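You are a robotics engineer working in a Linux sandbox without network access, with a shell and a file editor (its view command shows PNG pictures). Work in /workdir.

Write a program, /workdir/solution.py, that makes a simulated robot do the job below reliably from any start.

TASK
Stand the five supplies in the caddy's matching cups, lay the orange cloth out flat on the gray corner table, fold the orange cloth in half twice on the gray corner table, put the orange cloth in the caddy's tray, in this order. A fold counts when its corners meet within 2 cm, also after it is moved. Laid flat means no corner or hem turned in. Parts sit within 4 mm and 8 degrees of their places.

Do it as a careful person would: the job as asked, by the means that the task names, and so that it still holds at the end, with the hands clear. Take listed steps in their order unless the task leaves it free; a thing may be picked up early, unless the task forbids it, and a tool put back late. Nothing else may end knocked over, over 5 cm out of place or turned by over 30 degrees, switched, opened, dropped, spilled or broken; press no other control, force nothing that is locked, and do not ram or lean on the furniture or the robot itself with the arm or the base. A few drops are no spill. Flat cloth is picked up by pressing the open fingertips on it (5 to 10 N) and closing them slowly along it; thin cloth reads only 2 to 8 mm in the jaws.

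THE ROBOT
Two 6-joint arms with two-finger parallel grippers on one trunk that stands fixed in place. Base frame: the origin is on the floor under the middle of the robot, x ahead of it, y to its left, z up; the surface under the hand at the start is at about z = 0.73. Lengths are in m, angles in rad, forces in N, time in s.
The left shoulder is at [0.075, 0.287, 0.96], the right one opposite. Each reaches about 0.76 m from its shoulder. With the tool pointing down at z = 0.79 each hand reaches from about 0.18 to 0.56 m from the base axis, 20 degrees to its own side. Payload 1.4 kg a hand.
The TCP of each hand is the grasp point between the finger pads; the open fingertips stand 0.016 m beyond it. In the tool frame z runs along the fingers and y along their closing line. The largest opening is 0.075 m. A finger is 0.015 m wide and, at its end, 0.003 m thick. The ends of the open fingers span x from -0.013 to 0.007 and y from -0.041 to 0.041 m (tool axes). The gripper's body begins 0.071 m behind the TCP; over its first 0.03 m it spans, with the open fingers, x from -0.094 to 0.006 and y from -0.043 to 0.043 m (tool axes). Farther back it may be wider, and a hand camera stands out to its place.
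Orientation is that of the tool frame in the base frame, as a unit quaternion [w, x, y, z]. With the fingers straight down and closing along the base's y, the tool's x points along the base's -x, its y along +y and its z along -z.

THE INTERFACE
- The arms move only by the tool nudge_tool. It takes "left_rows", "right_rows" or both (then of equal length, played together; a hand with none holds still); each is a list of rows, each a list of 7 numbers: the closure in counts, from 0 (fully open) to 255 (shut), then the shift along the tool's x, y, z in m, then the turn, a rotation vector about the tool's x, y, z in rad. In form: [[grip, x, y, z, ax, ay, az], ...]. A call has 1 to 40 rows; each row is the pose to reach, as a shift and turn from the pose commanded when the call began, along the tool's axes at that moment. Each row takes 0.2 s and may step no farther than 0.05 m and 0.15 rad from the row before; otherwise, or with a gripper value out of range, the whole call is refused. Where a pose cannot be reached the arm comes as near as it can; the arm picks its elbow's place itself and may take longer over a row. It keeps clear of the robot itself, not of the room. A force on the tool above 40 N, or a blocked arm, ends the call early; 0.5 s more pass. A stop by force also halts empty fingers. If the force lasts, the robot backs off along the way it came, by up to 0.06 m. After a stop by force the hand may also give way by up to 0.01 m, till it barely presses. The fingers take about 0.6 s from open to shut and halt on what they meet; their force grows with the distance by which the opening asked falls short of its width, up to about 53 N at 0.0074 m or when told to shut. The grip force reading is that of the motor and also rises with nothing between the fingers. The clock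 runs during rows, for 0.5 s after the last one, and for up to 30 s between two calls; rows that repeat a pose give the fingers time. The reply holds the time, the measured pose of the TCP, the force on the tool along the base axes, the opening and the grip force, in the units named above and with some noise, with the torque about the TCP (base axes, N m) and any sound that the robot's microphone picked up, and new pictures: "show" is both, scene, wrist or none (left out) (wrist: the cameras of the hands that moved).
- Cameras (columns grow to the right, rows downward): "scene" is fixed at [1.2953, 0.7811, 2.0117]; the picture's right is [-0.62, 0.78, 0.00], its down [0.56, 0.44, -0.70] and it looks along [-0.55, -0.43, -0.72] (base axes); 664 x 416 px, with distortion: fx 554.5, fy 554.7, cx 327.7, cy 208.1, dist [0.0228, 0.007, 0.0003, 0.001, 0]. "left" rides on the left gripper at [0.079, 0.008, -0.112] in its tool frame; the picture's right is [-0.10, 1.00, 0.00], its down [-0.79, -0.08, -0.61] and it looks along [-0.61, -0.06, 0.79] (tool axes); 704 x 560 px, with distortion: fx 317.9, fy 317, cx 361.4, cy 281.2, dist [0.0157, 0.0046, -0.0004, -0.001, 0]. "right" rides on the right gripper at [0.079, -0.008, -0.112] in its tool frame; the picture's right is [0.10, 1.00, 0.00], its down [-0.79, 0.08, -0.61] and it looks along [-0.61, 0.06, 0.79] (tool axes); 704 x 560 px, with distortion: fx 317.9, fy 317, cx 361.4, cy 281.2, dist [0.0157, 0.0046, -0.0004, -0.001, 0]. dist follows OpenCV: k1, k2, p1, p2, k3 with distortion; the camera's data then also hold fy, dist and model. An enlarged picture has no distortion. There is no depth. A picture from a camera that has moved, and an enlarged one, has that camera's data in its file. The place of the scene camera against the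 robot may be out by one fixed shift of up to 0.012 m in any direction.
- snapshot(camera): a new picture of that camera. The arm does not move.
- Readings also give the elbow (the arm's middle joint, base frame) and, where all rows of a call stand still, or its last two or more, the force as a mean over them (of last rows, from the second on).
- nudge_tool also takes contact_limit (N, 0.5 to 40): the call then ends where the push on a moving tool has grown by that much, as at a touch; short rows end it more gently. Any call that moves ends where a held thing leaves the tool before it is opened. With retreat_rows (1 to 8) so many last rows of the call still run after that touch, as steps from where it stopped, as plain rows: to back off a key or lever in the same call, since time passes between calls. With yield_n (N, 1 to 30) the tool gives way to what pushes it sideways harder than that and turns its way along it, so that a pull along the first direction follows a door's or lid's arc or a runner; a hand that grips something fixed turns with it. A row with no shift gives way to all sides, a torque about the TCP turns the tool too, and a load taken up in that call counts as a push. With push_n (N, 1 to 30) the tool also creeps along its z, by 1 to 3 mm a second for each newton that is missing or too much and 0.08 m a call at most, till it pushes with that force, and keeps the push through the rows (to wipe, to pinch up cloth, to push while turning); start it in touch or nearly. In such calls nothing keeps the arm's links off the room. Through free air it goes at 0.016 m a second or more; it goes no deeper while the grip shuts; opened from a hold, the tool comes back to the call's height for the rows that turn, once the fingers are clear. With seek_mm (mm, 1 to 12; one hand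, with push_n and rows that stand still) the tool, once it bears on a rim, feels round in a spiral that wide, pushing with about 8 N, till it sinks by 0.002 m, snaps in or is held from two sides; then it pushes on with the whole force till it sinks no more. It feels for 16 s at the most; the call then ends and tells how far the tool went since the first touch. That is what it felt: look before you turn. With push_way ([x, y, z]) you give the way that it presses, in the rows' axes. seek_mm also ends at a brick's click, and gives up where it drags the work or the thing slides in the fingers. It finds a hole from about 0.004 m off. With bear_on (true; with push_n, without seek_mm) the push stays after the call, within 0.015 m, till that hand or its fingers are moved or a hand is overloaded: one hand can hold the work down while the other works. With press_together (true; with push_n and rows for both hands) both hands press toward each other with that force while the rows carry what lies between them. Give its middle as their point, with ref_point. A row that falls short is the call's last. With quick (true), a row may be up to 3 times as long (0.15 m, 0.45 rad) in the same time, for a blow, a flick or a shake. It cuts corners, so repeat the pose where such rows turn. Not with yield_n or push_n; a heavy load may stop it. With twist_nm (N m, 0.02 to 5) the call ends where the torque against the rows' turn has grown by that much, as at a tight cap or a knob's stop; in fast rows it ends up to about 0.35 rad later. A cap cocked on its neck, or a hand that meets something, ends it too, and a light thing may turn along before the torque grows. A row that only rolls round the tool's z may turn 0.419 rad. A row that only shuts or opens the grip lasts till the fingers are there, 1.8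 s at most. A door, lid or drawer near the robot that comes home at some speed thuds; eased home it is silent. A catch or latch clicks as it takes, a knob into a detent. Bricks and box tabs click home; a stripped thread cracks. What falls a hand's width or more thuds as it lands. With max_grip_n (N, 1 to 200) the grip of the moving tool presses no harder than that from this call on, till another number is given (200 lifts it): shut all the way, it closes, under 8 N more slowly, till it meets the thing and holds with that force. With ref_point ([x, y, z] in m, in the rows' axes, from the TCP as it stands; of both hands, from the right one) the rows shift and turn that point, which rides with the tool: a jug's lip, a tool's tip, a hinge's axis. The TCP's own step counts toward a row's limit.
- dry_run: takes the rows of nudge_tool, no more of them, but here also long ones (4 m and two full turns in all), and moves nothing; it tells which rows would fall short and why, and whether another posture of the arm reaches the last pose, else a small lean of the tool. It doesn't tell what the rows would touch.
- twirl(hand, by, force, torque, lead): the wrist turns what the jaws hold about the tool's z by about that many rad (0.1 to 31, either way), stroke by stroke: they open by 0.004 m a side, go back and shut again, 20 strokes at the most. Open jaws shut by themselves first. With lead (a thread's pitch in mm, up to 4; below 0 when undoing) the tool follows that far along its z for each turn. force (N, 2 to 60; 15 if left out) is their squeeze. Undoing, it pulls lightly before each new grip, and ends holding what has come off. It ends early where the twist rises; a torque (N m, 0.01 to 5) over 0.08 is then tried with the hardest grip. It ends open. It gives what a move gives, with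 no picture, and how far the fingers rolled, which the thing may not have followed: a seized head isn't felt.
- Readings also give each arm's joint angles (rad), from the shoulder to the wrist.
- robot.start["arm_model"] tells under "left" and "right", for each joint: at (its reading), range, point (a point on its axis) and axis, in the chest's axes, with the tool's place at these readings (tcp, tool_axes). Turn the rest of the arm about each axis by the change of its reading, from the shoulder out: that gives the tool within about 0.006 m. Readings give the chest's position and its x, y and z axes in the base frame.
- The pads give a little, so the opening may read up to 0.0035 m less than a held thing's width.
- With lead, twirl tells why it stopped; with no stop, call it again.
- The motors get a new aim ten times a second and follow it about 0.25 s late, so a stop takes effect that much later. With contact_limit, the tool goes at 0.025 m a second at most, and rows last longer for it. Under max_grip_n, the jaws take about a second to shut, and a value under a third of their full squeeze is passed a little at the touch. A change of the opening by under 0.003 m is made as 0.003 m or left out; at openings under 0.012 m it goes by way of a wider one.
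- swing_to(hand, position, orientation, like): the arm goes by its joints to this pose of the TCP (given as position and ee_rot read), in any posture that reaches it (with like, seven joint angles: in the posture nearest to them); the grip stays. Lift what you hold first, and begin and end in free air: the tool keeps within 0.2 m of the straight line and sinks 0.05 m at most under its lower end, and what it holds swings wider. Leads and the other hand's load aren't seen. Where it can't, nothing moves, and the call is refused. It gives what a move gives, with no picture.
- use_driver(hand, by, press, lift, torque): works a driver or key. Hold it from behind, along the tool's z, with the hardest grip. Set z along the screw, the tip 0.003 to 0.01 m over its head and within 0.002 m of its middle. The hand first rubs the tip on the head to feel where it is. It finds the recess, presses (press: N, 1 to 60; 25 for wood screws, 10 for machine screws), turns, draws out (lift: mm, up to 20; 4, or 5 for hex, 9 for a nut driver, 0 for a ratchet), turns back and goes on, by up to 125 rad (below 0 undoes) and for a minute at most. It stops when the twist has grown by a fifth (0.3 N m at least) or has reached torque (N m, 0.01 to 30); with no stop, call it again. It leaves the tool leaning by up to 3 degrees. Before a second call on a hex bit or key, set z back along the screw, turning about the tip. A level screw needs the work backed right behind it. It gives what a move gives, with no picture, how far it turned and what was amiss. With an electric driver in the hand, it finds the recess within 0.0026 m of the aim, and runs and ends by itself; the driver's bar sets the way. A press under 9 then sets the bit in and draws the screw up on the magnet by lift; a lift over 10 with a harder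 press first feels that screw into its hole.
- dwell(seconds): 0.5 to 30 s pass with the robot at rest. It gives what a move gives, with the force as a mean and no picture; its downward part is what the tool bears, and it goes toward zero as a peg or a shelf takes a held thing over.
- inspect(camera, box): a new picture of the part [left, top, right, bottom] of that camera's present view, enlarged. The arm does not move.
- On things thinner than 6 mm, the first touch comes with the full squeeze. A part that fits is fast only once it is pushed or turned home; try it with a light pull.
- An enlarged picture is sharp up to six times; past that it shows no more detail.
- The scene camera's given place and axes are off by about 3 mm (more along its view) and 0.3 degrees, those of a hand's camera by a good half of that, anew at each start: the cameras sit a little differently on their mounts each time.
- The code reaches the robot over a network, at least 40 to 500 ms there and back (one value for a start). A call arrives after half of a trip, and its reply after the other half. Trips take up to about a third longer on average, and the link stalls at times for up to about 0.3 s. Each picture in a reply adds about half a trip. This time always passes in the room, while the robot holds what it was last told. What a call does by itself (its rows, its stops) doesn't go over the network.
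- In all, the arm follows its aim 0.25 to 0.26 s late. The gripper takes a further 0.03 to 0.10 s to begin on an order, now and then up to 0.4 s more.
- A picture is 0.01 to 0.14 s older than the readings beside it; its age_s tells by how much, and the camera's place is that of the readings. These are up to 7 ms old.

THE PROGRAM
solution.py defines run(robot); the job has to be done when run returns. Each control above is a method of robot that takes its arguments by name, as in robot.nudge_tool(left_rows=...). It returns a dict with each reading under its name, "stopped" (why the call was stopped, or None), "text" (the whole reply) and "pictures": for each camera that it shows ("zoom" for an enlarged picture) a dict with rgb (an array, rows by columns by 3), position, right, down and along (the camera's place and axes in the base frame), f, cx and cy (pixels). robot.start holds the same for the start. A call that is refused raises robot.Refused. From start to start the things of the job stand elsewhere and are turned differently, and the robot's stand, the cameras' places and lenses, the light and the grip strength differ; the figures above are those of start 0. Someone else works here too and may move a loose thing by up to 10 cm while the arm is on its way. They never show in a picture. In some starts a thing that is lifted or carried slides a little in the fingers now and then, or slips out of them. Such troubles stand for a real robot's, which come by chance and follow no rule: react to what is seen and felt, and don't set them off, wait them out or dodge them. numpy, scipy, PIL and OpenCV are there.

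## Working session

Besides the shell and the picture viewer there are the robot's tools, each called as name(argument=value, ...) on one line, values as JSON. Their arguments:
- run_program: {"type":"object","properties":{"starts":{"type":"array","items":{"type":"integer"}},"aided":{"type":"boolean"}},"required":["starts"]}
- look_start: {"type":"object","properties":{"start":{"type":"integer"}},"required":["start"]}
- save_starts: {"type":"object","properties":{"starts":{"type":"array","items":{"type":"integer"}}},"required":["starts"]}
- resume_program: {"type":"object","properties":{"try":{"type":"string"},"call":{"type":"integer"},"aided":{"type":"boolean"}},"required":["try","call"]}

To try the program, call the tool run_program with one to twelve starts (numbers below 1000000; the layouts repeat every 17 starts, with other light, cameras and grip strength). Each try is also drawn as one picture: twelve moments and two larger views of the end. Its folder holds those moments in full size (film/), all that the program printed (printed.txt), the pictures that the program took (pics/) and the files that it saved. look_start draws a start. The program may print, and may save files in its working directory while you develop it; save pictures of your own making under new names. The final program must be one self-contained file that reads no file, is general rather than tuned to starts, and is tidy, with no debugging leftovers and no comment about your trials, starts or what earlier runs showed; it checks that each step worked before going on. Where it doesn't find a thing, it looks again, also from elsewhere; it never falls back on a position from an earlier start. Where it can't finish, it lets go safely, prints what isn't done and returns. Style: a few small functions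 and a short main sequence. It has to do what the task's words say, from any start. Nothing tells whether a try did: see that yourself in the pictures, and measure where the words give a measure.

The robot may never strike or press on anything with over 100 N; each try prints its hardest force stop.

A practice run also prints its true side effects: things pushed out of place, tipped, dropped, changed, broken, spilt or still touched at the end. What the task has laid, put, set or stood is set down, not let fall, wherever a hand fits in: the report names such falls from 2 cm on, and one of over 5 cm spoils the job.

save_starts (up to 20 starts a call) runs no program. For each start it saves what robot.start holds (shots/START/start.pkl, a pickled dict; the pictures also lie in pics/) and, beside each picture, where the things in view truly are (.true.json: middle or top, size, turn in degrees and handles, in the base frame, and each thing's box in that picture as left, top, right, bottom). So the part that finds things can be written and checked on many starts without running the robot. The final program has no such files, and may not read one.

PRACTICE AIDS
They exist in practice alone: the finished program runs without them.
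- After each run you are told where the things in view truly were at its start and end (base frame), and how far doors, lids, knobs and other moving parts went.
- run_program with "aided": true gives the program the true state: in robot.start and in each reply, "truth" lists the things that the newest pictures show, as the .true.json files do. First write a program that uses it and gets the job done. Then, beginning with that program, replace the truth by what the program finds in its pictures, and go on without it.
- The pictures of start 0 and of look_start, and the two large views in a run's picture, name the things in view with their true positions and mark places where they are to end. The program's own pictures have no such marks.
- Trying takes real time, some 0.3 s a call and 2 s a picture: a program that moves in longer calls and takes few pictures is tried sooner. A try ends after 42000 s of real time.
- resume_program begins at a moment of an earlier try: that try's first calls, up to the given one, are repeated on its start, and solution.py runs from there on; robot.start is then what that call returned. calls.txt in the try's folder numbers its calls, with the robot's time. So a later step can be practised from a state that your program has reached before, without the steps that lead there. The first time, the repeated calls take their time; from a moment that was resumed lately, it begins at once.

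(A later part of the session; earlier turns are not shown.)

```bash
cd /workdir; cat src/a_base.py
```

```text
"""Stands five supplies in a caddy's cups, lays a cloth flat, folds it twice and puts it in the caddy's tray.

Everything is found with the hand cameras. The caddy doubles as the calibration target of both arms.
A pose is a pair (position, axes as the columns of a matrix) in the base frame.
"""
import contextlib
import copy
import itertools

import cv2
import numpy as np
from scipy.linalg import block_diag
from scipy.ndimage import gaussian_filter1d, map_coordinates
from scipy.optimize import least_squares
from scipy.spatial import ConvexHull
from scipy.spatial.transform import Rotation

TABLE = .73
TRANSIT = TABLE + .2
UP = np.array([0., 0., 1.])
FULL_OPENING = .075
FINGERTIP = .016
CAMERA = np.array([.079, 0, -.112])
HUES = dict(red=(2, 14, .3), yellow=(52, 12, .4), green=(125, 38, .15),  # hue, spread, least saturation
            teal=(186, 17, .2), blue=(218, 16, .3), purple=(266, 24, .25))


class Failed(Exception):
    """A step did not work."""


# ---------------------------------------------------------------- geometry

def turn(vector):
    return Rotation.from_rotvec(vector).as_matrix()


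def turn_of(matrix):
    return Rotation.from_matrix(matrix).as_rotvec()


def norm(v):
    return np.linalg.norm(v, axis=-1)


def unit(v):
    return v / (norm(v)[..., None] + 1e-12)


def way(heading):
    return np.array([np.cos(heading), np.sin(heading), 0.])


def heading_of(v):
    return np.arctan2(v[1], v[0])


def level(point, z):
    return np.array([point[0], point[1], z])


def hand_axes(heading, tilt=0.):
    """Tool axes with the fingers down, leaning toward `heading` by `tilt`, and the camera behind them."""
    return turn(heading * UP) @ np.diag([-1., 1., -1.]) @ turn([0, -tilt, 0])


def frame_of(axis, side):
    """Axes with z along `axis` and y as near to `side` as can be."""
    x = unit(np.cross(side, axis))
    return np.transpose([x, np.cross(unit(axis), x), unit(axis)])


def raised(pose, by):
    return pose[0] + by * UP, pose[1]


def twisted(pose, twist):
    return pose[0] + twist[:3], turn(twist[3:]) @ pose[1]


def between(a, b, share):
    return a[0] + share * (b[0] - a[0]), a[1] @ turn(share * turn_of(a[1].T @ b[1]))


def apart(a, b):
    """How far two poses differ, a turn of 1 rad counting as 6 cm."""
    return norm(a[0] - b[0]) + .06 * norm(turn_of(a[1].T @ b[1]))


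def lever(point, pivot):
    """Maps a small shift and turn about `pivot` to the twist that it gives at `point`."""
    return np.block([[np.eye(3), np.cross(point - pivot, np.eye(3))], [np.zeros((3, 3)), np.eye(3)]])


def cross_entropy(score, mean, cov, floor, rounds, count=600):
    """Maximises score(samples, round) by refitting a Gaussian to its best samples."""
    rng = np.random.default_rng(0)
    for step in range(rounds):
        samples = rng.multivariate_normal(mean, cov, count)
        best = samples[np.argsort(-score(samples, step))[:count // 25]]
        mean, cov = best.mean(0), 1.5 * np.cov(best.T) + np.diag(np.square(floor))
    return mean


# ---------------------------------------------------------------- the robot

def box(x, y, z):
    return np.array(list(itertools.product(x, y, z)))


def hand_parts(opening):
    """The corners of the hand's convex parts in the tool frame: fingertips, finger roots, plate, motors and camera."""
    knuckle = box((-.035, .007), (0, .008), [-.012])
    tip = np.r_[box((-.013, .005), (0, .003), [FINGERTIP]), knuckle]
    root = np.r_[knuckle, box((-.098, .007), (0, .025), (-.05, -.06))]
    return [(part + [0, opening / 2, 0]) * [1, side, 1] for part in (tip, root) for side in (1, -1)] + [
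        box((-.098, .007), (-.045, .045), (-.061, -.1)), box((-.11, .02), (-.065, .065), (-.13, -.22)),
        np.r_[CAMERA + box((-.012, .012), (-.02, .02), (-.012, .012)), box([0], (-.02, .02), (-.085, -.125))]]


class Arm:
    """One arm: its kinematics, its latest readings and how far these are from the truth."""
    JOINTS = [0, 1, 3, 4, 5, 6]
    MASSES = np.array([1.4, 1., .45, .4, .7])
    SAG = np.array([0, .4, .4, 8, 13, 0]) * 1e-3
    STIFFNESS = np.array([80, 80, 80, 20, 10, 10])
    BACKLASH = np.array([1.7, .4, 0, .3, .5, .8]) * 1e-3

    def __init__(self, side, start, errors):
        model, chest = start['arm_model'][side], np.array(start['chest position'])
        self.side, self.errors = side, errors
        self.zero, self.limits, points, axes = (np.array(model[k])[self.JOINTS] for k in ('at', 'range', 'point', 'axis'))
        self.points, self.axes = points + chest, unit(axes)
        self.tool = model['tcp'] + chest, Rotation.from_matrix(np.transpose(model['tool_axes'])).as_matrix()
        self.limits[2, 0] = .38  # keeps the elbow from straightening
        self.shoulder, self.opening = self.points[0], FULL_OPENING
        self.q, self.last_way = self.zero, np.zeros(6)
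        self.read(start)

    def read(self, reply):
        q = np.array(reply[self.side + '_joint angles'])[self.JOINTS]
        self.last_way = np.where(abs(q - self.q) > .002, np.sign(q - self.q), self.last_way)
        self.q, self.width, self.push = q, reply[self.side + '_width'], reply[self.side + '_wrist_force'][2]
        w, *xyz = reply[self.side + '_ee_rot']
        self.reading = np.array(reply[self.side + '_position']), Rotation.from_quat([*xyz, w]).as_matrix()

    def chain(self, q):
        """The tool's pose, and a point on and the direction of each joint's axis."""
        axes, shift, points, lines = np.eye(3), np.zeros(3), [], []
        for line, point, angle in zip(self.axes, self.points, q - self.zero):
            points.append(axes @ point + shift)
            lines.append(axes @ line)
            axes = axes @ cv2.Rodrigues(line * angle)[0]
            shift = points[-1] - axes @ point
        return (axes @ self.tool[0] + shift, axes @ self.tool[1]), np.array(points), np.array(lines)

    def solve(self, pose, q=None, margin=.07):
        """Joint angles that reach the pose (near q, if that is given), or None."""
        if q is None:
            swing = heading_of(pose[0] - self.shoulder) - heading_of(self.tool[0] - self.shoulder)
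            q = np.r_[self.zero[0] + swing * self.axes[0, 2], .6, 1.4, 1., self.zero[4], 0]
        for _ in range(25):
            (p, axes), points, lines = self.chain(q)
            miss = np.r_[pose[0] - p, cv2.Rodrigues(pose[1] @ axes.T)[0].ravel()]
            if abs(miss).max() < 5e-4:
                return q
            jacobian = np.c_[np.cross(lines, p - points), lines]
            step = np.linalg.solve(jacobian @ jacobian.T + 2e-4 * np.eye(6), jacobian @ miss)
            q = np.clip(q + step * min(1, .6 / abs(step).max()), self.limits[:, 0] + margin, self.limits[:, 1] - margin)
        return None

    def reaches(self, pose, margin=.1):
        """Whether the tool can truly be brought to the pose, with the joints so far from their ends."""
        q = self.solve(pose, margin=0)
        return q is not None and self.solve(twisted(pose, -self.error_at(q)), q, margin) is not None

    def leaned(self, pose):
        """The pose with the fingers swung outward just enough to be in reach."""
        axis = np.cross(way(heading_of(pose[0] - self.shoulder)), UP)
        options = ((pose[0], turn(angle * axis) @ pose[1]) for angle in np.arange(0, 1, .1))
        return next((option for option in options if self.reaches(option, .12)), pose)

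    def route(self, pose, height):
        """Poses that lead straight up to `height`, across as the joints would go, and straight down to the pose."""
        ends = [[self.leaned((level(p, max(p[2], z)), axes)) for z in (min(p[2] + .04, height), height)] for p, axes in (self.pose, pose)]
        a, b = (self.solve(end[1], margin=0) for end in ends)
        across = [] if a is None or b is None else [self.chain(a + share * (b - a))[0] for share in (.25, .5, .75)]
        stops = ends[0] + [self.leaned((level(p, max(p[2], height)), axes)) for p, axes in across] + ends[1][::-1] + [pose]
        return [b for a, b in zip([self.pose] + stops, stops) if apart(a, b) > .001] or [pose]

    def reading_after(self, turns):
        """What the reading will be once the joints have turned by so much."""
        (p, axes), (q, turned) = self.chain(self.q)[0], self.chain(self.q + turns)[0]
        return self.reading[0] + q - p, turned @ axes.T @ self.reading[1]

    def straining(self, force):
        """The reading to aim for so that the soft joints push on what the fingertips touch with this force."""
        (p, axes), points, lines = self.chain(self.q)
        return self.reading_after(np.cross(lines, p + FINGERTIP * axes[:, 2] - points) @ force / self.STIFFNESS)

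    def steering(self, point, shift):
        """The reading that shifts a point riding with the hand: by the wrist alone if only x and y are given,
        and never by the elbow, which moves in jerks."""
        _, points, lines = self.chain(self.q)
        used = [0, 0, 0, 1, 1, 0] if len(shift) == 2 else [1, 1, 0, 1, 0, 0]
        return self.reading_after(shift @ np.linalg.pinv(np.cross(lines, point - points)[:, :len(shift)] * np.c_[used]))

    def shapes(self):
        p, axes = self.pose
        return [p + part @ axes.T for part in hand_parts(self.width)]

    def error_model(self, q):
        """The twist from read to true pose is known + gain @ errors (joint offsets, then the arm's seat)."""
        (p, axes), points, lines = self.chain(q)
        jacobian = np.c_[np.cross(lines, p - points), lines].T
        centres = np.array([points[1:3].mean(0), points[2:4].mean(0), points[4], points[5], p + axes @ [-.03, 0, -.09]])
        load = [(np.cross(centres[max(j - 1, 0):] - points[j], -9.81 * UP) @ lines[j]) @ self.MASSES[max(j - 1, 0):]
                for j in range(6)]
        return jacobian @ (self.SAG * load - self.BACKLASH * self.last_way), np.c_[jacobian, lever(p, self.shoulder)]

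    def error_at(self, q):
        known, gain = self.error_model(q)
        return known + gain @ self.errors

    @property
    def pose(self):
        return twisted(self.reading, self.error_at(self.q))

    def readings_for(self, poses):
        """What the readings will be when the tool truly is at these poses."""
        q, result = self.q, []
        for pose in poses:
            solved = self.solve(twisted(pose, -self.error_at(q)), q, 0)
            q = q if solved is None else solved
            result.append(twisted(pose, -self.error_at(q)))
        return result

    def rows(self, readings, opening=None):
        """The rows that lead through these readings while the fingers go evenly to the opening."""
        (p, axes), rows, spin = self.reading, [], np.zeros(3)
        openings = np.linspace(self.opening, self.opening if opening is None else opening, len(readings) + 1)[1:]
        for (position, turned), self.opening in zip(readings, openings):
            short = turn_of(axes.T @ turned)
            spin = min(short, short - 2 * np.pi * unit(short), key=lambda v: norm(v - spin))
            rows.append(np.r_[255 * np.clip(1 - self.opening / FULL_OPENING, 0, 1), (position - p) @ axes, spin].tolist())
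        return rows


class Rig:
    """Both arms and one Kalman filter for the caddy's place (x, y, yaw) and the arms' errors."""
    ARM_SPREAD = [.012, .012, .012, .04, .04, .045, .015, .01, .006, .012, .018, .012]

    def __init__(self, robot):
        self.robot, self.supplies, self.soft = robot, new_supplies(), np.zeros((0, 3))
        self.state = np.zeros(27)
        self.cov = np.diag(np.r_[.02, .02, .1, self.ARM_SPREAD, self.ARM_SPREAD]) ** 2
        self.slots = dict(left=slice(3, 15), right=slice(15, 27))
        self.left, self.right = self.arms = [Arm(side, robot.start, self.state[slot]) for side, slot in self.slots.items()]
        for arm in self.arms:  # the tool's position, unlike its axes, is read to some millimetres
            self.update(self.gain(arm, arm.error_model(arm.q)[1])[:3], np.zeros(3), np.eye(3) * .006 ** 2)

    def gain(self, arm, part):
        whole = np.zeros((6, 27))
        whole[:, self.slots[arm.side]] = part
        return whole

    def update(self, gain, surprise, noise):
        blend = self.cov @ gain.T @ np.linalg.inv(gain @ self.cov @ gain.T + noise)
        self.state += blend @ surprise
        self.cov -= blend @ gain @ self.cov
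        return gain @ blend @ surprise

    @property
    def caddy(self):
        return level(self.state, TABLE), turn(self.state[2] * UP)

    def play(self, tracks, opening=None, **options):
        """One call that takes each arm through its list of readings."""
        reply = self.robot.nudge_tool(**{arm.side + '_rows': arm.rows(track, opening) for arm, track in tracks.items()}, **options)
        for arm in self.arms:
            arm.read(reply)
        return reply

    def move(self, paths, step=.035, **options):
        """Takes each arm through its list of poses, all in step. Returns why that was cut short, or None."""
        marks = {arm: [arm.reading] + arm.readings_for(poses) for arm, poses in paths.items()}
        tracks = {arm: [] for arm in paths}
        for legs in zip(*(zip(m, m[1:]) for m in marks.values())):
            count = 1 + int(max(max(norm(b[0] - a[0]) / step, norm(turn_of(a[1].T @ b[1])) / .12) for a, b in legs))
            for arm, (a, b) in zip(paths, legs):
                tracks[arm] += [between(a, b, (k + 1) / count) for k in range(count)]
        for first in range(0, len(tracks[arm]), 26):
            part = {arm: track[first:first + 26] for arm, track in tracks.items()}
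            stopped = self.play(part, **options)['stopped']
            if stopped or any(norm(arm.reading[0] - track[-1][0]) > .03 for arm, track in part.items()):
                return stopped or 'fell short'

    def allows(self, paths):
        """Whether the robot would follow the paths without coming too near to itself."""
        rows = {arm.side + '_rows': arm.rows(arm.readings_for(poses)) for arm, poses in paths.items()}
        try:
            return 'fall short' not in self.robot.dry_run(**rows)['text']
        except self.robot.Refused:
            return False

    def settle(self, targets, within=.002, tries=4):
        """Repeats small moves till the soft arms have truly arrived."""
        for _ in range(tries):
            off = {arm: [pose] for arm, pose in targets.items() if apart(arm.pose, pose) > within}
            if off:
                self.move(off, step=.02)

    def press(self, arms, force):
        """Bears down with so many newtons more; with None, takes off whatever push the arms now have."""
        aims = {arm: arm.straining(UP * (max(arm.push, 0) if force is None else -force)) for arm in arms}
        return self.play({arm: [between(arm.reading, aims[arm], k / 4) for k in (1, 2, 3, 4)] for arm in arms})

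    def set_fingers(self, arms, opening, rows=1, **options):
        return self.play({arm: [arm.reading] * rows for arm in arms}, opening, **options)

    def look(self, arm):
        return View(arm, self.play({arm: [arm.reading]}, show='wrist')['pictures'][arm.side])


class View:
    """A hand camera's picture, undistorted, with the hand's pose and a mask of what the hand leaves free."""

    def __init__(self, arm, picture):
        self.arm, self.reading, self.error = arm, arm.reading, arm.error_model(arm.q)
        self.correction = np.zeros(6)
        p, axes = arm.reading
        self.mount = (picture['position'] - p) @ axes, axes.T @ np.transpose([picture[k] for k in ('right', 'down', 'along')])
        self.lens = np.array([[picture['f'], 0, picture['cx'] - .5],
                              [0, picture.get('fy', picture['f']), picture['cy'] - .5], [0, 0, 1]])
        self.rgb, self.whole = (cv2.undistort(image, self.lens, np.array(picture.get('dist', [0.] * 5)))
                               for image in (picture['rgb'], np.ones(picture['rgb'].shape[:2], np.uint8)))
        self.hand = [self.pixels(part) for part in hand_parts(arm.width)[:5]]
        self.free, self.maps = self.without([]).free, {}

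    def without(self, shapes, hand=True):
        """The same view with these convex sets of points masked out, and its own hand too unless told otherwise."""
        view, free = copy.copy(self), self.whole.copy()
        ahead = self.pose[1] @ self.mount[1][:, 2]
        for pixels in hand * self.hand + [self.project(points) for points in shapes if ((points - self.eye) @ ahead).min() > .02]:
            cv2.fillConvexPoly(free, cv2.convexHull(pixels.round().astype(np.int32)), 0)
        view.free, view.maps = cv2.erode(free, np.ones((5, 5), np.uint8), borderValue=0), {}
        return view

    @property
    def pose(self):
        return twisted(self.reading, self.error[0] + self.error[1] @ self.arm.errors + self.correction)

    @property
    def eye(self):
        p, axes = self.pose
        return p + axes @ self.mount[0]

    def pixels(self, local):
        seen = (local - self.mount[0]) @ self.mount[1] @ self.lens.T
        return seen[..., :2] / np.maximum(seen[..., 2:], .01)

    def project(self, points):
        p, axes = self.pose
        return self.pixels((points - p) @ axes)

    def ground(self, pixels, z=TABLE):
        """Where the pixels' rays meet the level plane at height z."""
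        rays = np.c_[pixels, np.ones(len(pixels))] @ (self.pose[1] @ self.mount[1] @ np.linalg.inv(self.lens)).T
        return self.eye + rays * (z - self.eye[2]) / np.minimum(rays[:, 2:], -.05)

    def colour(self, name):
        """How surely each pixel has the named colour, from 0 to 1."""
        if name not in self.maps:
            smooth = cv2.GaussianBlur(self.rgb, (0, 0), .7).astype(np.float32) / 255
            h, s, v = cv2.split(cv2.cvtColor(smooth, cv2.COLOR_RGB2HSV))
            if name == 'white':
                pale = v * (1 - 1.5 * s)
                share = np.clip(2.5 * pale / np.median(pale[(s < .25) & (v > .25)]) - 2.6, 0, 1)
            elif name == 'orange':  # its saturation, with the table taken as neutral gray
                h, s, v = cv2.split(cv2.cvtColor(smooth / np.median(smooth[(s < .25) & (v > .25)], 0), cv2.COLOR_RGB2HSV))
                share = s * (abs(h - 27) < 13) * (v > .65)
            else:
                hue, spread, saturation = HUES[name]
                share = np.exp(-(((h - hue + 180) % 360 - 180) / spread) ** 4)
                share *= np.clip((s - saturation) / .2, 0, 1) * np.clip(v / .08 - .5, 0, 1)
            self.maps[name] = share
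        return self.maps[name] * self.free

    def layers(self, name, blur):
        """Red, green, blue and the share of the named colour or of a white label on it, blurred."""
        if (name, blur) not in self.maps:
            share = self.colour(name)
            share = np.maximum(share, .8 * self.colour('white') * cv2.dilate(share, np.ones((41, 41), np.uint8)))
            self.maps[name, blur] = cv2.GaussianBlur(np.float32(np.dstack([self.rgb, share])), (0, 0), .8 * blur)
        return self.maps[name, blur]


def sample(image, pixels):
    return map_coordinates(image, np.moveaxis(pixels[..., ::-1], -1, 0), order=1)


def plane(z, cell, low=(.1, -.9), high=(.9, .75)):
    """A grid of points on a level plane; its rows run along x."""
    x, y = np.meshgrid(np.arange(low[0], high[0], cell), np.arange(low[1], high[1], cell), indexing='ij')
    return np.stack([x, y, np.full_like(x, z)], -1)


def look_at(point, heading, tilt, distance, lead=.28):
    """The pose from which the point is seen `lead` rad ahead of the fingers' direction."""
    axes = hand_axes(heading, tilt)
    return point - axes @ (CAMERA + distance * np.array([-np.sin(lead), 0, np.cos(lead)])), axes


# ---------------------------------------------------------------- the caddy

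CUPS = dict(blue=(.0915, .0125), red=(.057, .010), yellow=(.012, .023), purple=(-.0375, .0145), white=(-.084, .020))
CUP_ROW, RIM, FLOOR = .102, .024, .004
PLATE, TRAY_END = (.107, .135), .065
CONTRAST = dict(green=(-.5, 1, -.5), blue=(0, -.7, 1), red=(1, -1, 0), yellow=(1, 0, -.3),
                purple=(.5, -.7, .7), white=(.5, 0, .5))


def caddy_outline(eye):
    """Points, tangents and colours of the caddy's silhouette and cup rims seen from `eye`, all in its own frame."""
    (x, y), found = PLATE, []
    corners = np.array([(-x, -y, 0), (x, -y, 0), (x, TRAY_END, 0), (x, y, 0), (-x, y, 0), (-x, TRAY_END, 0), (-x, -y, 0)])
    for a, b, height in zip(corners, corners[1:], (RIM, RIM, FLOOR, FLOOR, FLOOR, RIM)):
        along = unit(b - a)
        facing = (eye - a) @ np.cross(along, UP) > 0
        for point in a + np.arange(.015, norm(b - a) - .01, .008)[:, None] * along:
            if not (facing and point[1] == -y and abs(point[0]) < .07):  # the label breaks this edge
                found.append((point + UP * (.0015 if facing else height - .0005), along, 'green'))
    for name, (x, radius) in CUPS.items():
        for out in map(way, np.arange(20) * np.pi / 10):
            found.append(([x, CUP_ROW, RIM - .0005] + out * (radius + .0011), np.cross(UP, out), name))
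    return map(np.array, zip(*found))


def search_caddy(view):
    """The caddy's rough x, y and yaw by matching its plan against the view, and how well that matches."""
    cell = .005
    grid = plane(TABLE + .015, cell)
    pixels = view.project(grid)
    layers = [2 * view.colour('green') - view.free, sum(view.colour(name) for name in CUPS if name != 'white')]
    seen = np.float32([sample(layer, pixels) for layer in layers])
    patch, results = plane(0, cell, (-.2, -.2), (.2025, .2025)), []
    for yaw in np.arange(-np.pi, np.pi, .07):
        x, y, _ = np.moveaxis(patch @ turn(yaw * UP), -1, 0)
        outside = np.maximum(abs(x) - PLATE[0], abs(y) - PLATE[1])
        cups = np.any([np.hypot(x - at, y - CUP_ROW) < radius + .008 for at, radius in CUPS.values()], 0)
        plan = np.float32([(outside < 0) * ~cups * 1. - (outside > 0) * (outside < .025), 3. * cups])
        match = sum(cv2.filter2D(a, -1, b, borderType=cv2.BORDER_CONSTANT) for a, b in zip(seen, plan))
        results.append((match.max() / (outside < 0).sum(), *grid.reshape(-1, 3)[match.argmax(), :2], yaw))
    return max(results)


def fit_caddy(view, caddy, cov):
    """The twist of the hand that lays the caddy's outline on the picture, and its covariance; or None."""
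    origin, axes = caddy
    p, hand = view.pose
    points, tangents, names = caddy_outline((view.eye - origin) @ axes)
    points, tangents, edge = points @ axes.T + origin, tangents @ axes.T, names == 'green'

    def seen(places, twists):
        return view.pixels((places - p - twists[..., None, :3]) @ turn(twists[..., 3:]) @ hand)

    across = .006 * np.cross(tangents[edge], UP)

    def overlap(twists, step):
        blur = lambda image: cv2.GaussianBlur(image, (0, 0), max(6 - step, 1.5))
        green = blur(view.colour('green') - .5 * view.free)
        total = (sample(green, seen(points[edge] - across, twists)) - sample(green, seen(points[edge] + across, twists))).sum(1)
        for name in CUPS:
            total += sample(blur(view.colour(name)), seen(points[names == name], twists)).sum(1) * (.6 if name == 'white' else 2)
        return total - .5 * (twists @ np.linalg.inv(cov) * twists).sum(1)

    twist = cross_entropy(overlap, np.zeros(6), cov, [.0007] * 3 + [.002] * 3, 8)
    weights, prior = np.array([CONTRAST[name] for name in names]), np.linalg.cholesky(np.linalg.inv(4 * cov)).T
    for reach in 6, 4, 3, 2.5:
        at = seen(points, twist)
        along = unit(seen(points + 1e-4 * tangents, twist) - at)
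        targets, normals, ok = trace(view, at, along, reach, weights, ~edge)

        def misses(x):
            return ((seen(points, x) - targets) * normals).sum(1)[ok]

        fit = least_squares(lambda x: np.r_[misses(x), .5 * prior @ x], twist, loss='cauchy', f_scale=max(.4, reach / 8), x_scale=.01)
        twist = fit.x
    good = abs(misses(twist)) < 1.2
    visible = sample(view.free, at) > .9
    if good.sum() < max(30, .45 * visible.sum()) or (~edge[ok] & good).sum() < .17 * (visible & ~edge).sum() - 4:
        return None
    return twist, .6 ** 2 * np.linalg.inv(fit.jac.T @ fit.jac)


def trace(view, at, along, reach, weights=None, ridge=None):
    """Looks across each point of an outline for any edge nearby, or for a falling edge or a ridge of weighted colours."""
    normals = along[:, ::-1] * [-1, 1]
    offsets = np.arange(-reach - 4, reach + 4.01, .125)
    line = at[:, None] + normals[:, None] * offsets[:, None]
    image = view.rgb.astype(np.float32)
    values = sum(cv2.remap(image, np.float32(line + k * along[:, None]), None, cv2.INTER_CUBIC) for k in (-1, 0, 1)) / 3
    slope, bend = 8 * gaussian_filter1d(values, 7, 1, 1), 64 * gaussian_filter1d(values, 10, 1, 2)
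    strength = norm(slope) if weights is None else -(np.where(ridge[:, None, None], bend, slope) * weights[:, None]).sum(2)
    strength = strength[:, 32:-32]
    best = strength.argmax(1)
    ok = (strength.max(1) > 3) & (best > 0) & (best < strength.shape[1] - 1) & (sample(view.free, line).min(1) > 0)
    return at + normals * offsets[32 + best, None], normals, ok


def sight_caddy(rig, views, in_front=()):
    """Refines the filter and the views' own poses by the caddy in them, searching the first anew if that has moved."""
    noise = np.diag([.001] * 3 + [.0025] * 3) ** 2
    place, cov = rig.state[:3], rig.cov.copy()
    in_front = [*in_front, *(s.surface(s.in_cup(rig.caddy)) for s in rig.supplies if s.done)]
    for anew in (False, True) if place.any() else (True,):
        if anew:
            match, *place = search_caddy(views[0])
            if match < .3:
                return False
            cov[:3], cov[:, :3] = 0, 0
            cov[:3, :3] = np.diag([.012, .012, .07]) ** 2
        origin, sightings = level(place, TABLE), []
        for view in views:
            gain = rig.gain(view.arm, view.error[1])
            gain[:, :3] = -lever(view.pose[0], origin)[:, [0, 1, 5]]
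            expected = gain @ cov @ gain.T + noise
            clear = view.without(in_front + [shape for other in rig.arms if other is not view.arm for shape in other.shapes()])
            fit = fit_caddy(clear, (origin, turn(place[2] * UP)), expected + 4 * noise)
            if fit and (anew or fit[0] @ np.linalg.solve(expected + fit[1], fit[0]) < 40):
                sightings.append((view, gain, fit[0], noise + fit[1]))
        if sightings:
            seen, gains, twists, noises = zip(*sightings)
            rig.state[:3], rig.cov = place, cov
            explained = rig.update(np.concatenate(gains), np.concatenate(twists), block_diag(*noises))
            for view, correction in zip(seen, twists - explained.reshape(-1, 6)):
                view.correction = correction
            return True
    return False


def visit(rig, arm, poses):
    """Takes the arm to the first of the poses that it can reach; tells whether there was one."""
    for pose in poses:
        path = arm.reaches(pose, .07) and {arm: arm.route(pose, TRANSIT)}
        if path and rig.allows(path):
            rig.move(path, step=.045)
            return True
    return False


def park(rig, *arms):
    """Raises the hands and takes them to their own sides."""
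    homes = {arm: (np.array([.28, 1.4 * arm.shoulder[1], 1.02]), hand_axes(0)) for arm in arms}
    rig.move({arm: [arm.leaned((level(arm.pose[0], max(arm.pose[0][2], .96)), arm.pose[1])), homes[arm]] for arm in arms}, step=.045)


def calibrate(rig, arm):
    """Views the caddy from several sides, till its place and this arm's errors are known."""
    sightings = 0
    for swing, tilt, shift in (0, .2, 0), (.9, .15, .15), (-.9, .15, -.15), (0, .6, .3), (.5, .45, -.3), (-.5, .45, 0), (0, 0, 0):
        point = rig.caddy[0] if rig.state[:3].any() else np.array([.42, -.18 + shift, TABLE])
        heading = heading_of(point - arm.shoulder)
        if visit(rig, arm, (look_at(point, heading + swing * less, tilt + more, .37)
                            for less in (1, .6) for more in (0, .2, -.2, -.4, .4))):
            sightings += sight_caddy(rig, [rig.look(arm)])
        if sightings == 4:
            return
    if sightings < 2:
        raise Failed('the caddy was not found')
```

```bash
cd /workdir; cat src/e_see.py src/f_cloth.py
```

```text
# ---------------------------------------------------------------- seeing the cloth

CLOTH_CELL = .002


def orange_at(view, points):
    """Whether the view shows cloth at the points; it looks paler the more aslant it is seen."""
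    return sample(view.colour('orange'), view.project(points)) > .1 + .45 * unit(view.eye - points)[..., 2]


class Outline:
    """The cloth as the views show it from above. Its corners go round from the near right one to the near left one."""

    def __init__(self, views, z=TABLE + .002):
        grid = plane(z, CLOTH_CELL, (.1, -.45), (.9, .8))
        seen = sum(sample(view.free, view.project(grid)) for view in views)
        orange = sum(orange_at(view, grid) * 1. for view in views) > .49 * np.maximum(seen, 1)
        _, labels, stats, _ = cv2.connectedComponentsWithStats(cv2.erode(np.uint8(orange), np.ones((5, 5))))
        mask = orange & (cv2.dilate(np.uint8(labels == 1 + np.argmax(np.r_[stats[1:, 4], 0])), np.ones((9, 9))) > 0)
        self.points, self.area = grid[mask], mask.sum() * CLOTH_CELL ** 2
        self.whole = self.area > .003 and (seen[cv2.dilate(np.uint8(mask), np.ones((5, 5))) > 0] > 0).all()
        if self.area > .003:
            middle, _, angle = cv2.minAreaRect(np.float32(self.points[:, :2]))
            self.middle, self.yaw = level(middle, z), np.radians((angle + 45) % 90 - 45)
            self.corners = np.array([self.points[np.argmax(self.points @ way(self.yaw + k * np.pi / 4))] for k in (-3, -1, 1, 3)])
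            self.inner = grid[cv2.distanceTransform(np.uint8(mask), cv2.DIST_L2, 5) * CLOTH_CELL > .045]
            self.sides = norm(np.roll(self.corners, -1, 0) - self.corners)


def see_cloth(rig, point):
    """Looks down at the cloth with the left hand, from more places if need be, till all its outline has been seen."""
    arm, views = rig.left, []
    arm.opening = 0
    for swing, shift in (-.9, 0), (.3, 0), (-.6, -.15), (0, .1), (-1.2, 0), (0, -.3):
        aim = level(point, TABLE) + [0, shift, 0]
        heading = heading_of(aim - arm.shoulder)
        if visit(rig, arm, (look_at(aim, heading + swing * less, tilt, distance, .42)
                            for distance in (.45, .4) for less in (1, .6) for tilt in (.1, .3, -.1, .5, .7))):
            views.append(rig.look(arm))
            cloth = Outline(views)
            if cloth.whole:
                return cloth
            if cloth.area > .003:
                point = cloth.points.mean(0) - [0, shift, 0]
    raise Failed('the cloth was not found')


def corner_in(view, near, outward):
    """The cloth's corner that points `outward` near the given point, as this view shows it; or None."""
    grid = level(near, 0) + plane(TABLE + .003, .001, (-.05, -.05), (.05, .05))
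    points = grid[cv2.morphologyEx(np.uint8(orange_at(view, grid)), cv2.MORPH_OPEN, np.ones((3, 3))) > 0]
    if len(points) < 100:
        return None
    corner = points[np.argsort(points @ outward)[-4:]].mean(0)
    clear = sample(view.free, view.project(corner + .002 * outward)[None])[0] and abs(corner - near)[:2].max() < .047
    return corner if clear else None


# ---------------------------------------------------------------- handling the cloth

SIDE = .302
INSET = .012
FACING = .6


def fingertip(pose):
    return pose[0] + pose[1] @ [np.clip(-.05 * pose[1][2, 0] - .004, -.013, .005), 0, FINGERTIP]


def tip_at(point, axes, height=0.):
    """The pose that has the fingertips so far above this point of the table."""
    return level(point, TABLE + height) - fingertip((0, axes)), axes


def stance(room, arm, point, heading, tilt, height=0., twist=.45):
    """The pose with the fingertips over the point that is clear and in reach, with as little more twist and tilt as may be."""
    options = itertools.product(np.arange(-8, 9) * .15, np.arange(0, .86 + 1.5 * height - tilt, .07))
    for swing, more in sorted(options, key=lambda option: abs(option[0]) + .8 * option[1]):
        pose = tip_at(point, hand_axes(heading + swing, tilt + more), height)
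        x, _, z = pose[0] + pose[1] @ CAMERA
        if abs(swing) < twist + .01 and (x > .205 or z > .9) and room.gap(pose) > .008:
            if arm.reaches(raised(pose, .01)):
                return pose
    raise Failed('the cloth is out of reach')


def slide_path(rig, cloth, middle, yaw):
    """The left hand's poses that drag the cloth to this place, from a spot where friction also turns it aright."""
    arm, room, shift, spin = rig.left, Room(rig, FULL_OPENING), level(middle - cloth.middle, 0), yaw - cloth.yaw
    pull, offsets = turn(-spin / 2 * UP) @ unit(shift), cloth.inner - cloth.middle
    aside = np.clip(norm(cloth.points - cloth.middle).mean() ** 2 * spin / norm(shift), -.1, .1)
    for less, lead in (1, .07), (1, 0), (.6, 0), (.3, -.05), (0, .1):
        offset = offsets[np.argmin(abs(offsets @ np.cross(pull, UP) - less * aside) + .3 * abs(offsets @ pull - lead))]
        heading, path = heading_of(cloth.middle + offset + shift / 2 - arm.shoulder) - spin / 2, []
        with contextlib.suppress(Failed):
            for share in np.linspace(0, 1.05, 5):
                chord = share * np.sinc(share * spin / 2 / np.pi) / np.sinc(spin / 2 / np.pi) * turn((share - 1) * spin / 2 * UP) @ shift
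                path.append(stance(room, arm, cloth.middle + chord + turn(share * spin * UP) @ offset, heading + share * spin, 0))
            return path
    raise Failed('the cloth is out of reach')


def slide(rig, cloth, middle, yaw):
    """Drags the cloth to this place under the left hand's open fingertips."""
    arm, path = rig.left, slide_path(rig, cloth, middle, yaw)
    arm.opening = FULL_OPENING
    rig.move({arm: arm.route(raised(path[0], .02), TABLE + .12)})
    rig.settle({arm: raised(path[0], .006)}, .004, 2)
    rig.move({arm: path[:1]}, step=.004)
    pressing = dict(push_n=5, push_way=(-UP @ arm.pose[1]).tolist())
    rig.play({arm: [arm.reading] * 4}, **pressing)
    rig.move({arm: [raised(pose, fingertip(arm.pose)[2] - TABLE) for pose in path[1:]]}, step=.012, **pressing)
    rig.move({arm: [raised(arm.pose, .03), arm.leaned(raised(arm.pose, .1))]}, step=.02)


class Hold:
    """Hands on a line across the cloth: in line if there is room for that, else leaning toward each other."""

    def __init__(self, rig, arms, spots, heading):
        self.rig, self.arms, self.room = rig, arms, Room(rig, .04)
        self.spots, self.heading, self.span = spots, heading, norm(spots[-1] - spots[0])
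        self.styles = ((0, 0),) if len(arms) == 1 else ((0, .3), (0, .1)) if self.span > .2 else ((0, FACING), (np.pi, FACING))

    def poses(self, points, heading, height, twist):
        return [stance(self.room, arm, point, heading + back, tilt, height, twist)
                for arm, point, (back, tilt) in zip(self.arms, points, self.styles)]

    def carrying(self, middle, heading, height):
        half = max(self.span / 2 - .002, 0) * way(heading)
        return self.poses((middle - half, middle + half), heading, height, 1.2)

    def move(self, stops, **options):
        return self.rig.move(dict(zip(self.arms, map(list, zip(*stops)))), **options)

    def approach(self):
        """Brings the open hands near the spots, drawn back along the fingers."""
        self.axes = [axes for _, axes in self.poses(self.spots, self.heading, 0, .45)]
        for arm in self.arms:
            arm.opening = .04
        near = [spot - .08 * axes[:, 2] for spot, axes in zip(self.spots, self.axes)]
        self.move([self.poses(near, self.heading, height, 1.2) for height in (.19, .07)], step=.04)

    def edges(self, lengths):
        """For each hand, the corners that it sees at these distances before and behind its spot."""
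        ahead, found = way(self.heading - np.pi / 2), []
        for arm, spot, out in zip(self.arms, self.spots, (-way(self.heading), way(self.heading))):
            view = self.rig.look(arm)
            found.append([corner_in(view, spot + INSET * out + length * ahead, unit(out + np.sign(length) * ahead)) for length in lengths])
        return found

    def pinch(self, opening, force):
        """Presses the open fingertips on the spots, closes them slowly and lifts a little."""
        rig = self.rig
        above = lambda height: [tip_at(spot, axes, height) for spot, axes in zip(self.spots, self.axes)]
        for arm in self.arms:
            arm.opening = opening
        self.move([above(.025), above(.012)], step=.02)
        rig.settle(dict(zip(self.arms, above(.009))), .0025, 4)
        self.move([above(0)], step=.004)
        rig.press(self.arms, force)
        rig.set_fingers(self.arms, 0, int(opening / .005), max_grip_n=200)
        rig.set_fingers(self.arms, 0, 2)
        rig.press(self.arms, -force)
        self.move([[tip_at(fingertip(arm.pose), axes, .03) for arm, axes in zip(self.arms, self.axes)]], step=.012)

    def lay(self, end, heading, onward, run_up, floor=0., length=.147):
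        """Lifts the cloth till it hangs and trails it down, toward `onward`, so that the hands come to rest round `end`."""
        middle, start, hang = np.mean(self.spots, 0), end - (length + run_up) * onward, length + .033 + 5 * floor
        stops = [self.carrying(middle, self.heading, height) for height in (hang / 2, hang)]
        stops += [self.carrying(middle + share * (start - middle), self.heading + share * (heading - self.heading), hang)
                  for share in (.25, .5, .75, 1, 1)]
        down = [self.carrying(end - share * length * onward, heading, floor + .008 + share * (length - .02)) for share in (1, .57, .14, 0)]
        self.move(stops, step=.025)
        self.move(down, step=.015)
        self.rig.settle(dict(zip(self.arms, self.carrying(end, heading, floor + .005))), .004, 1)

    def release(self, shift):
        self.rig.set_fingers(self.arms, .025, 4)
        poses = [(arm.pose[0] + shift, arm.pose[1]) for arm in self.arms]
        self.move([[arm.leaned(raised(pose, up)) for arm, pose in zip(self.arms, poses)] for up in (.004, .08)], step=.015)


def caddy_left(rig):
    origin, axes = rig.caddy
    return (origin + box((-PLATE[0], PLATE[0]), (-PLATE[1], PLATE[1]), [0]) @ axes.T)[:, 1].max()
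```

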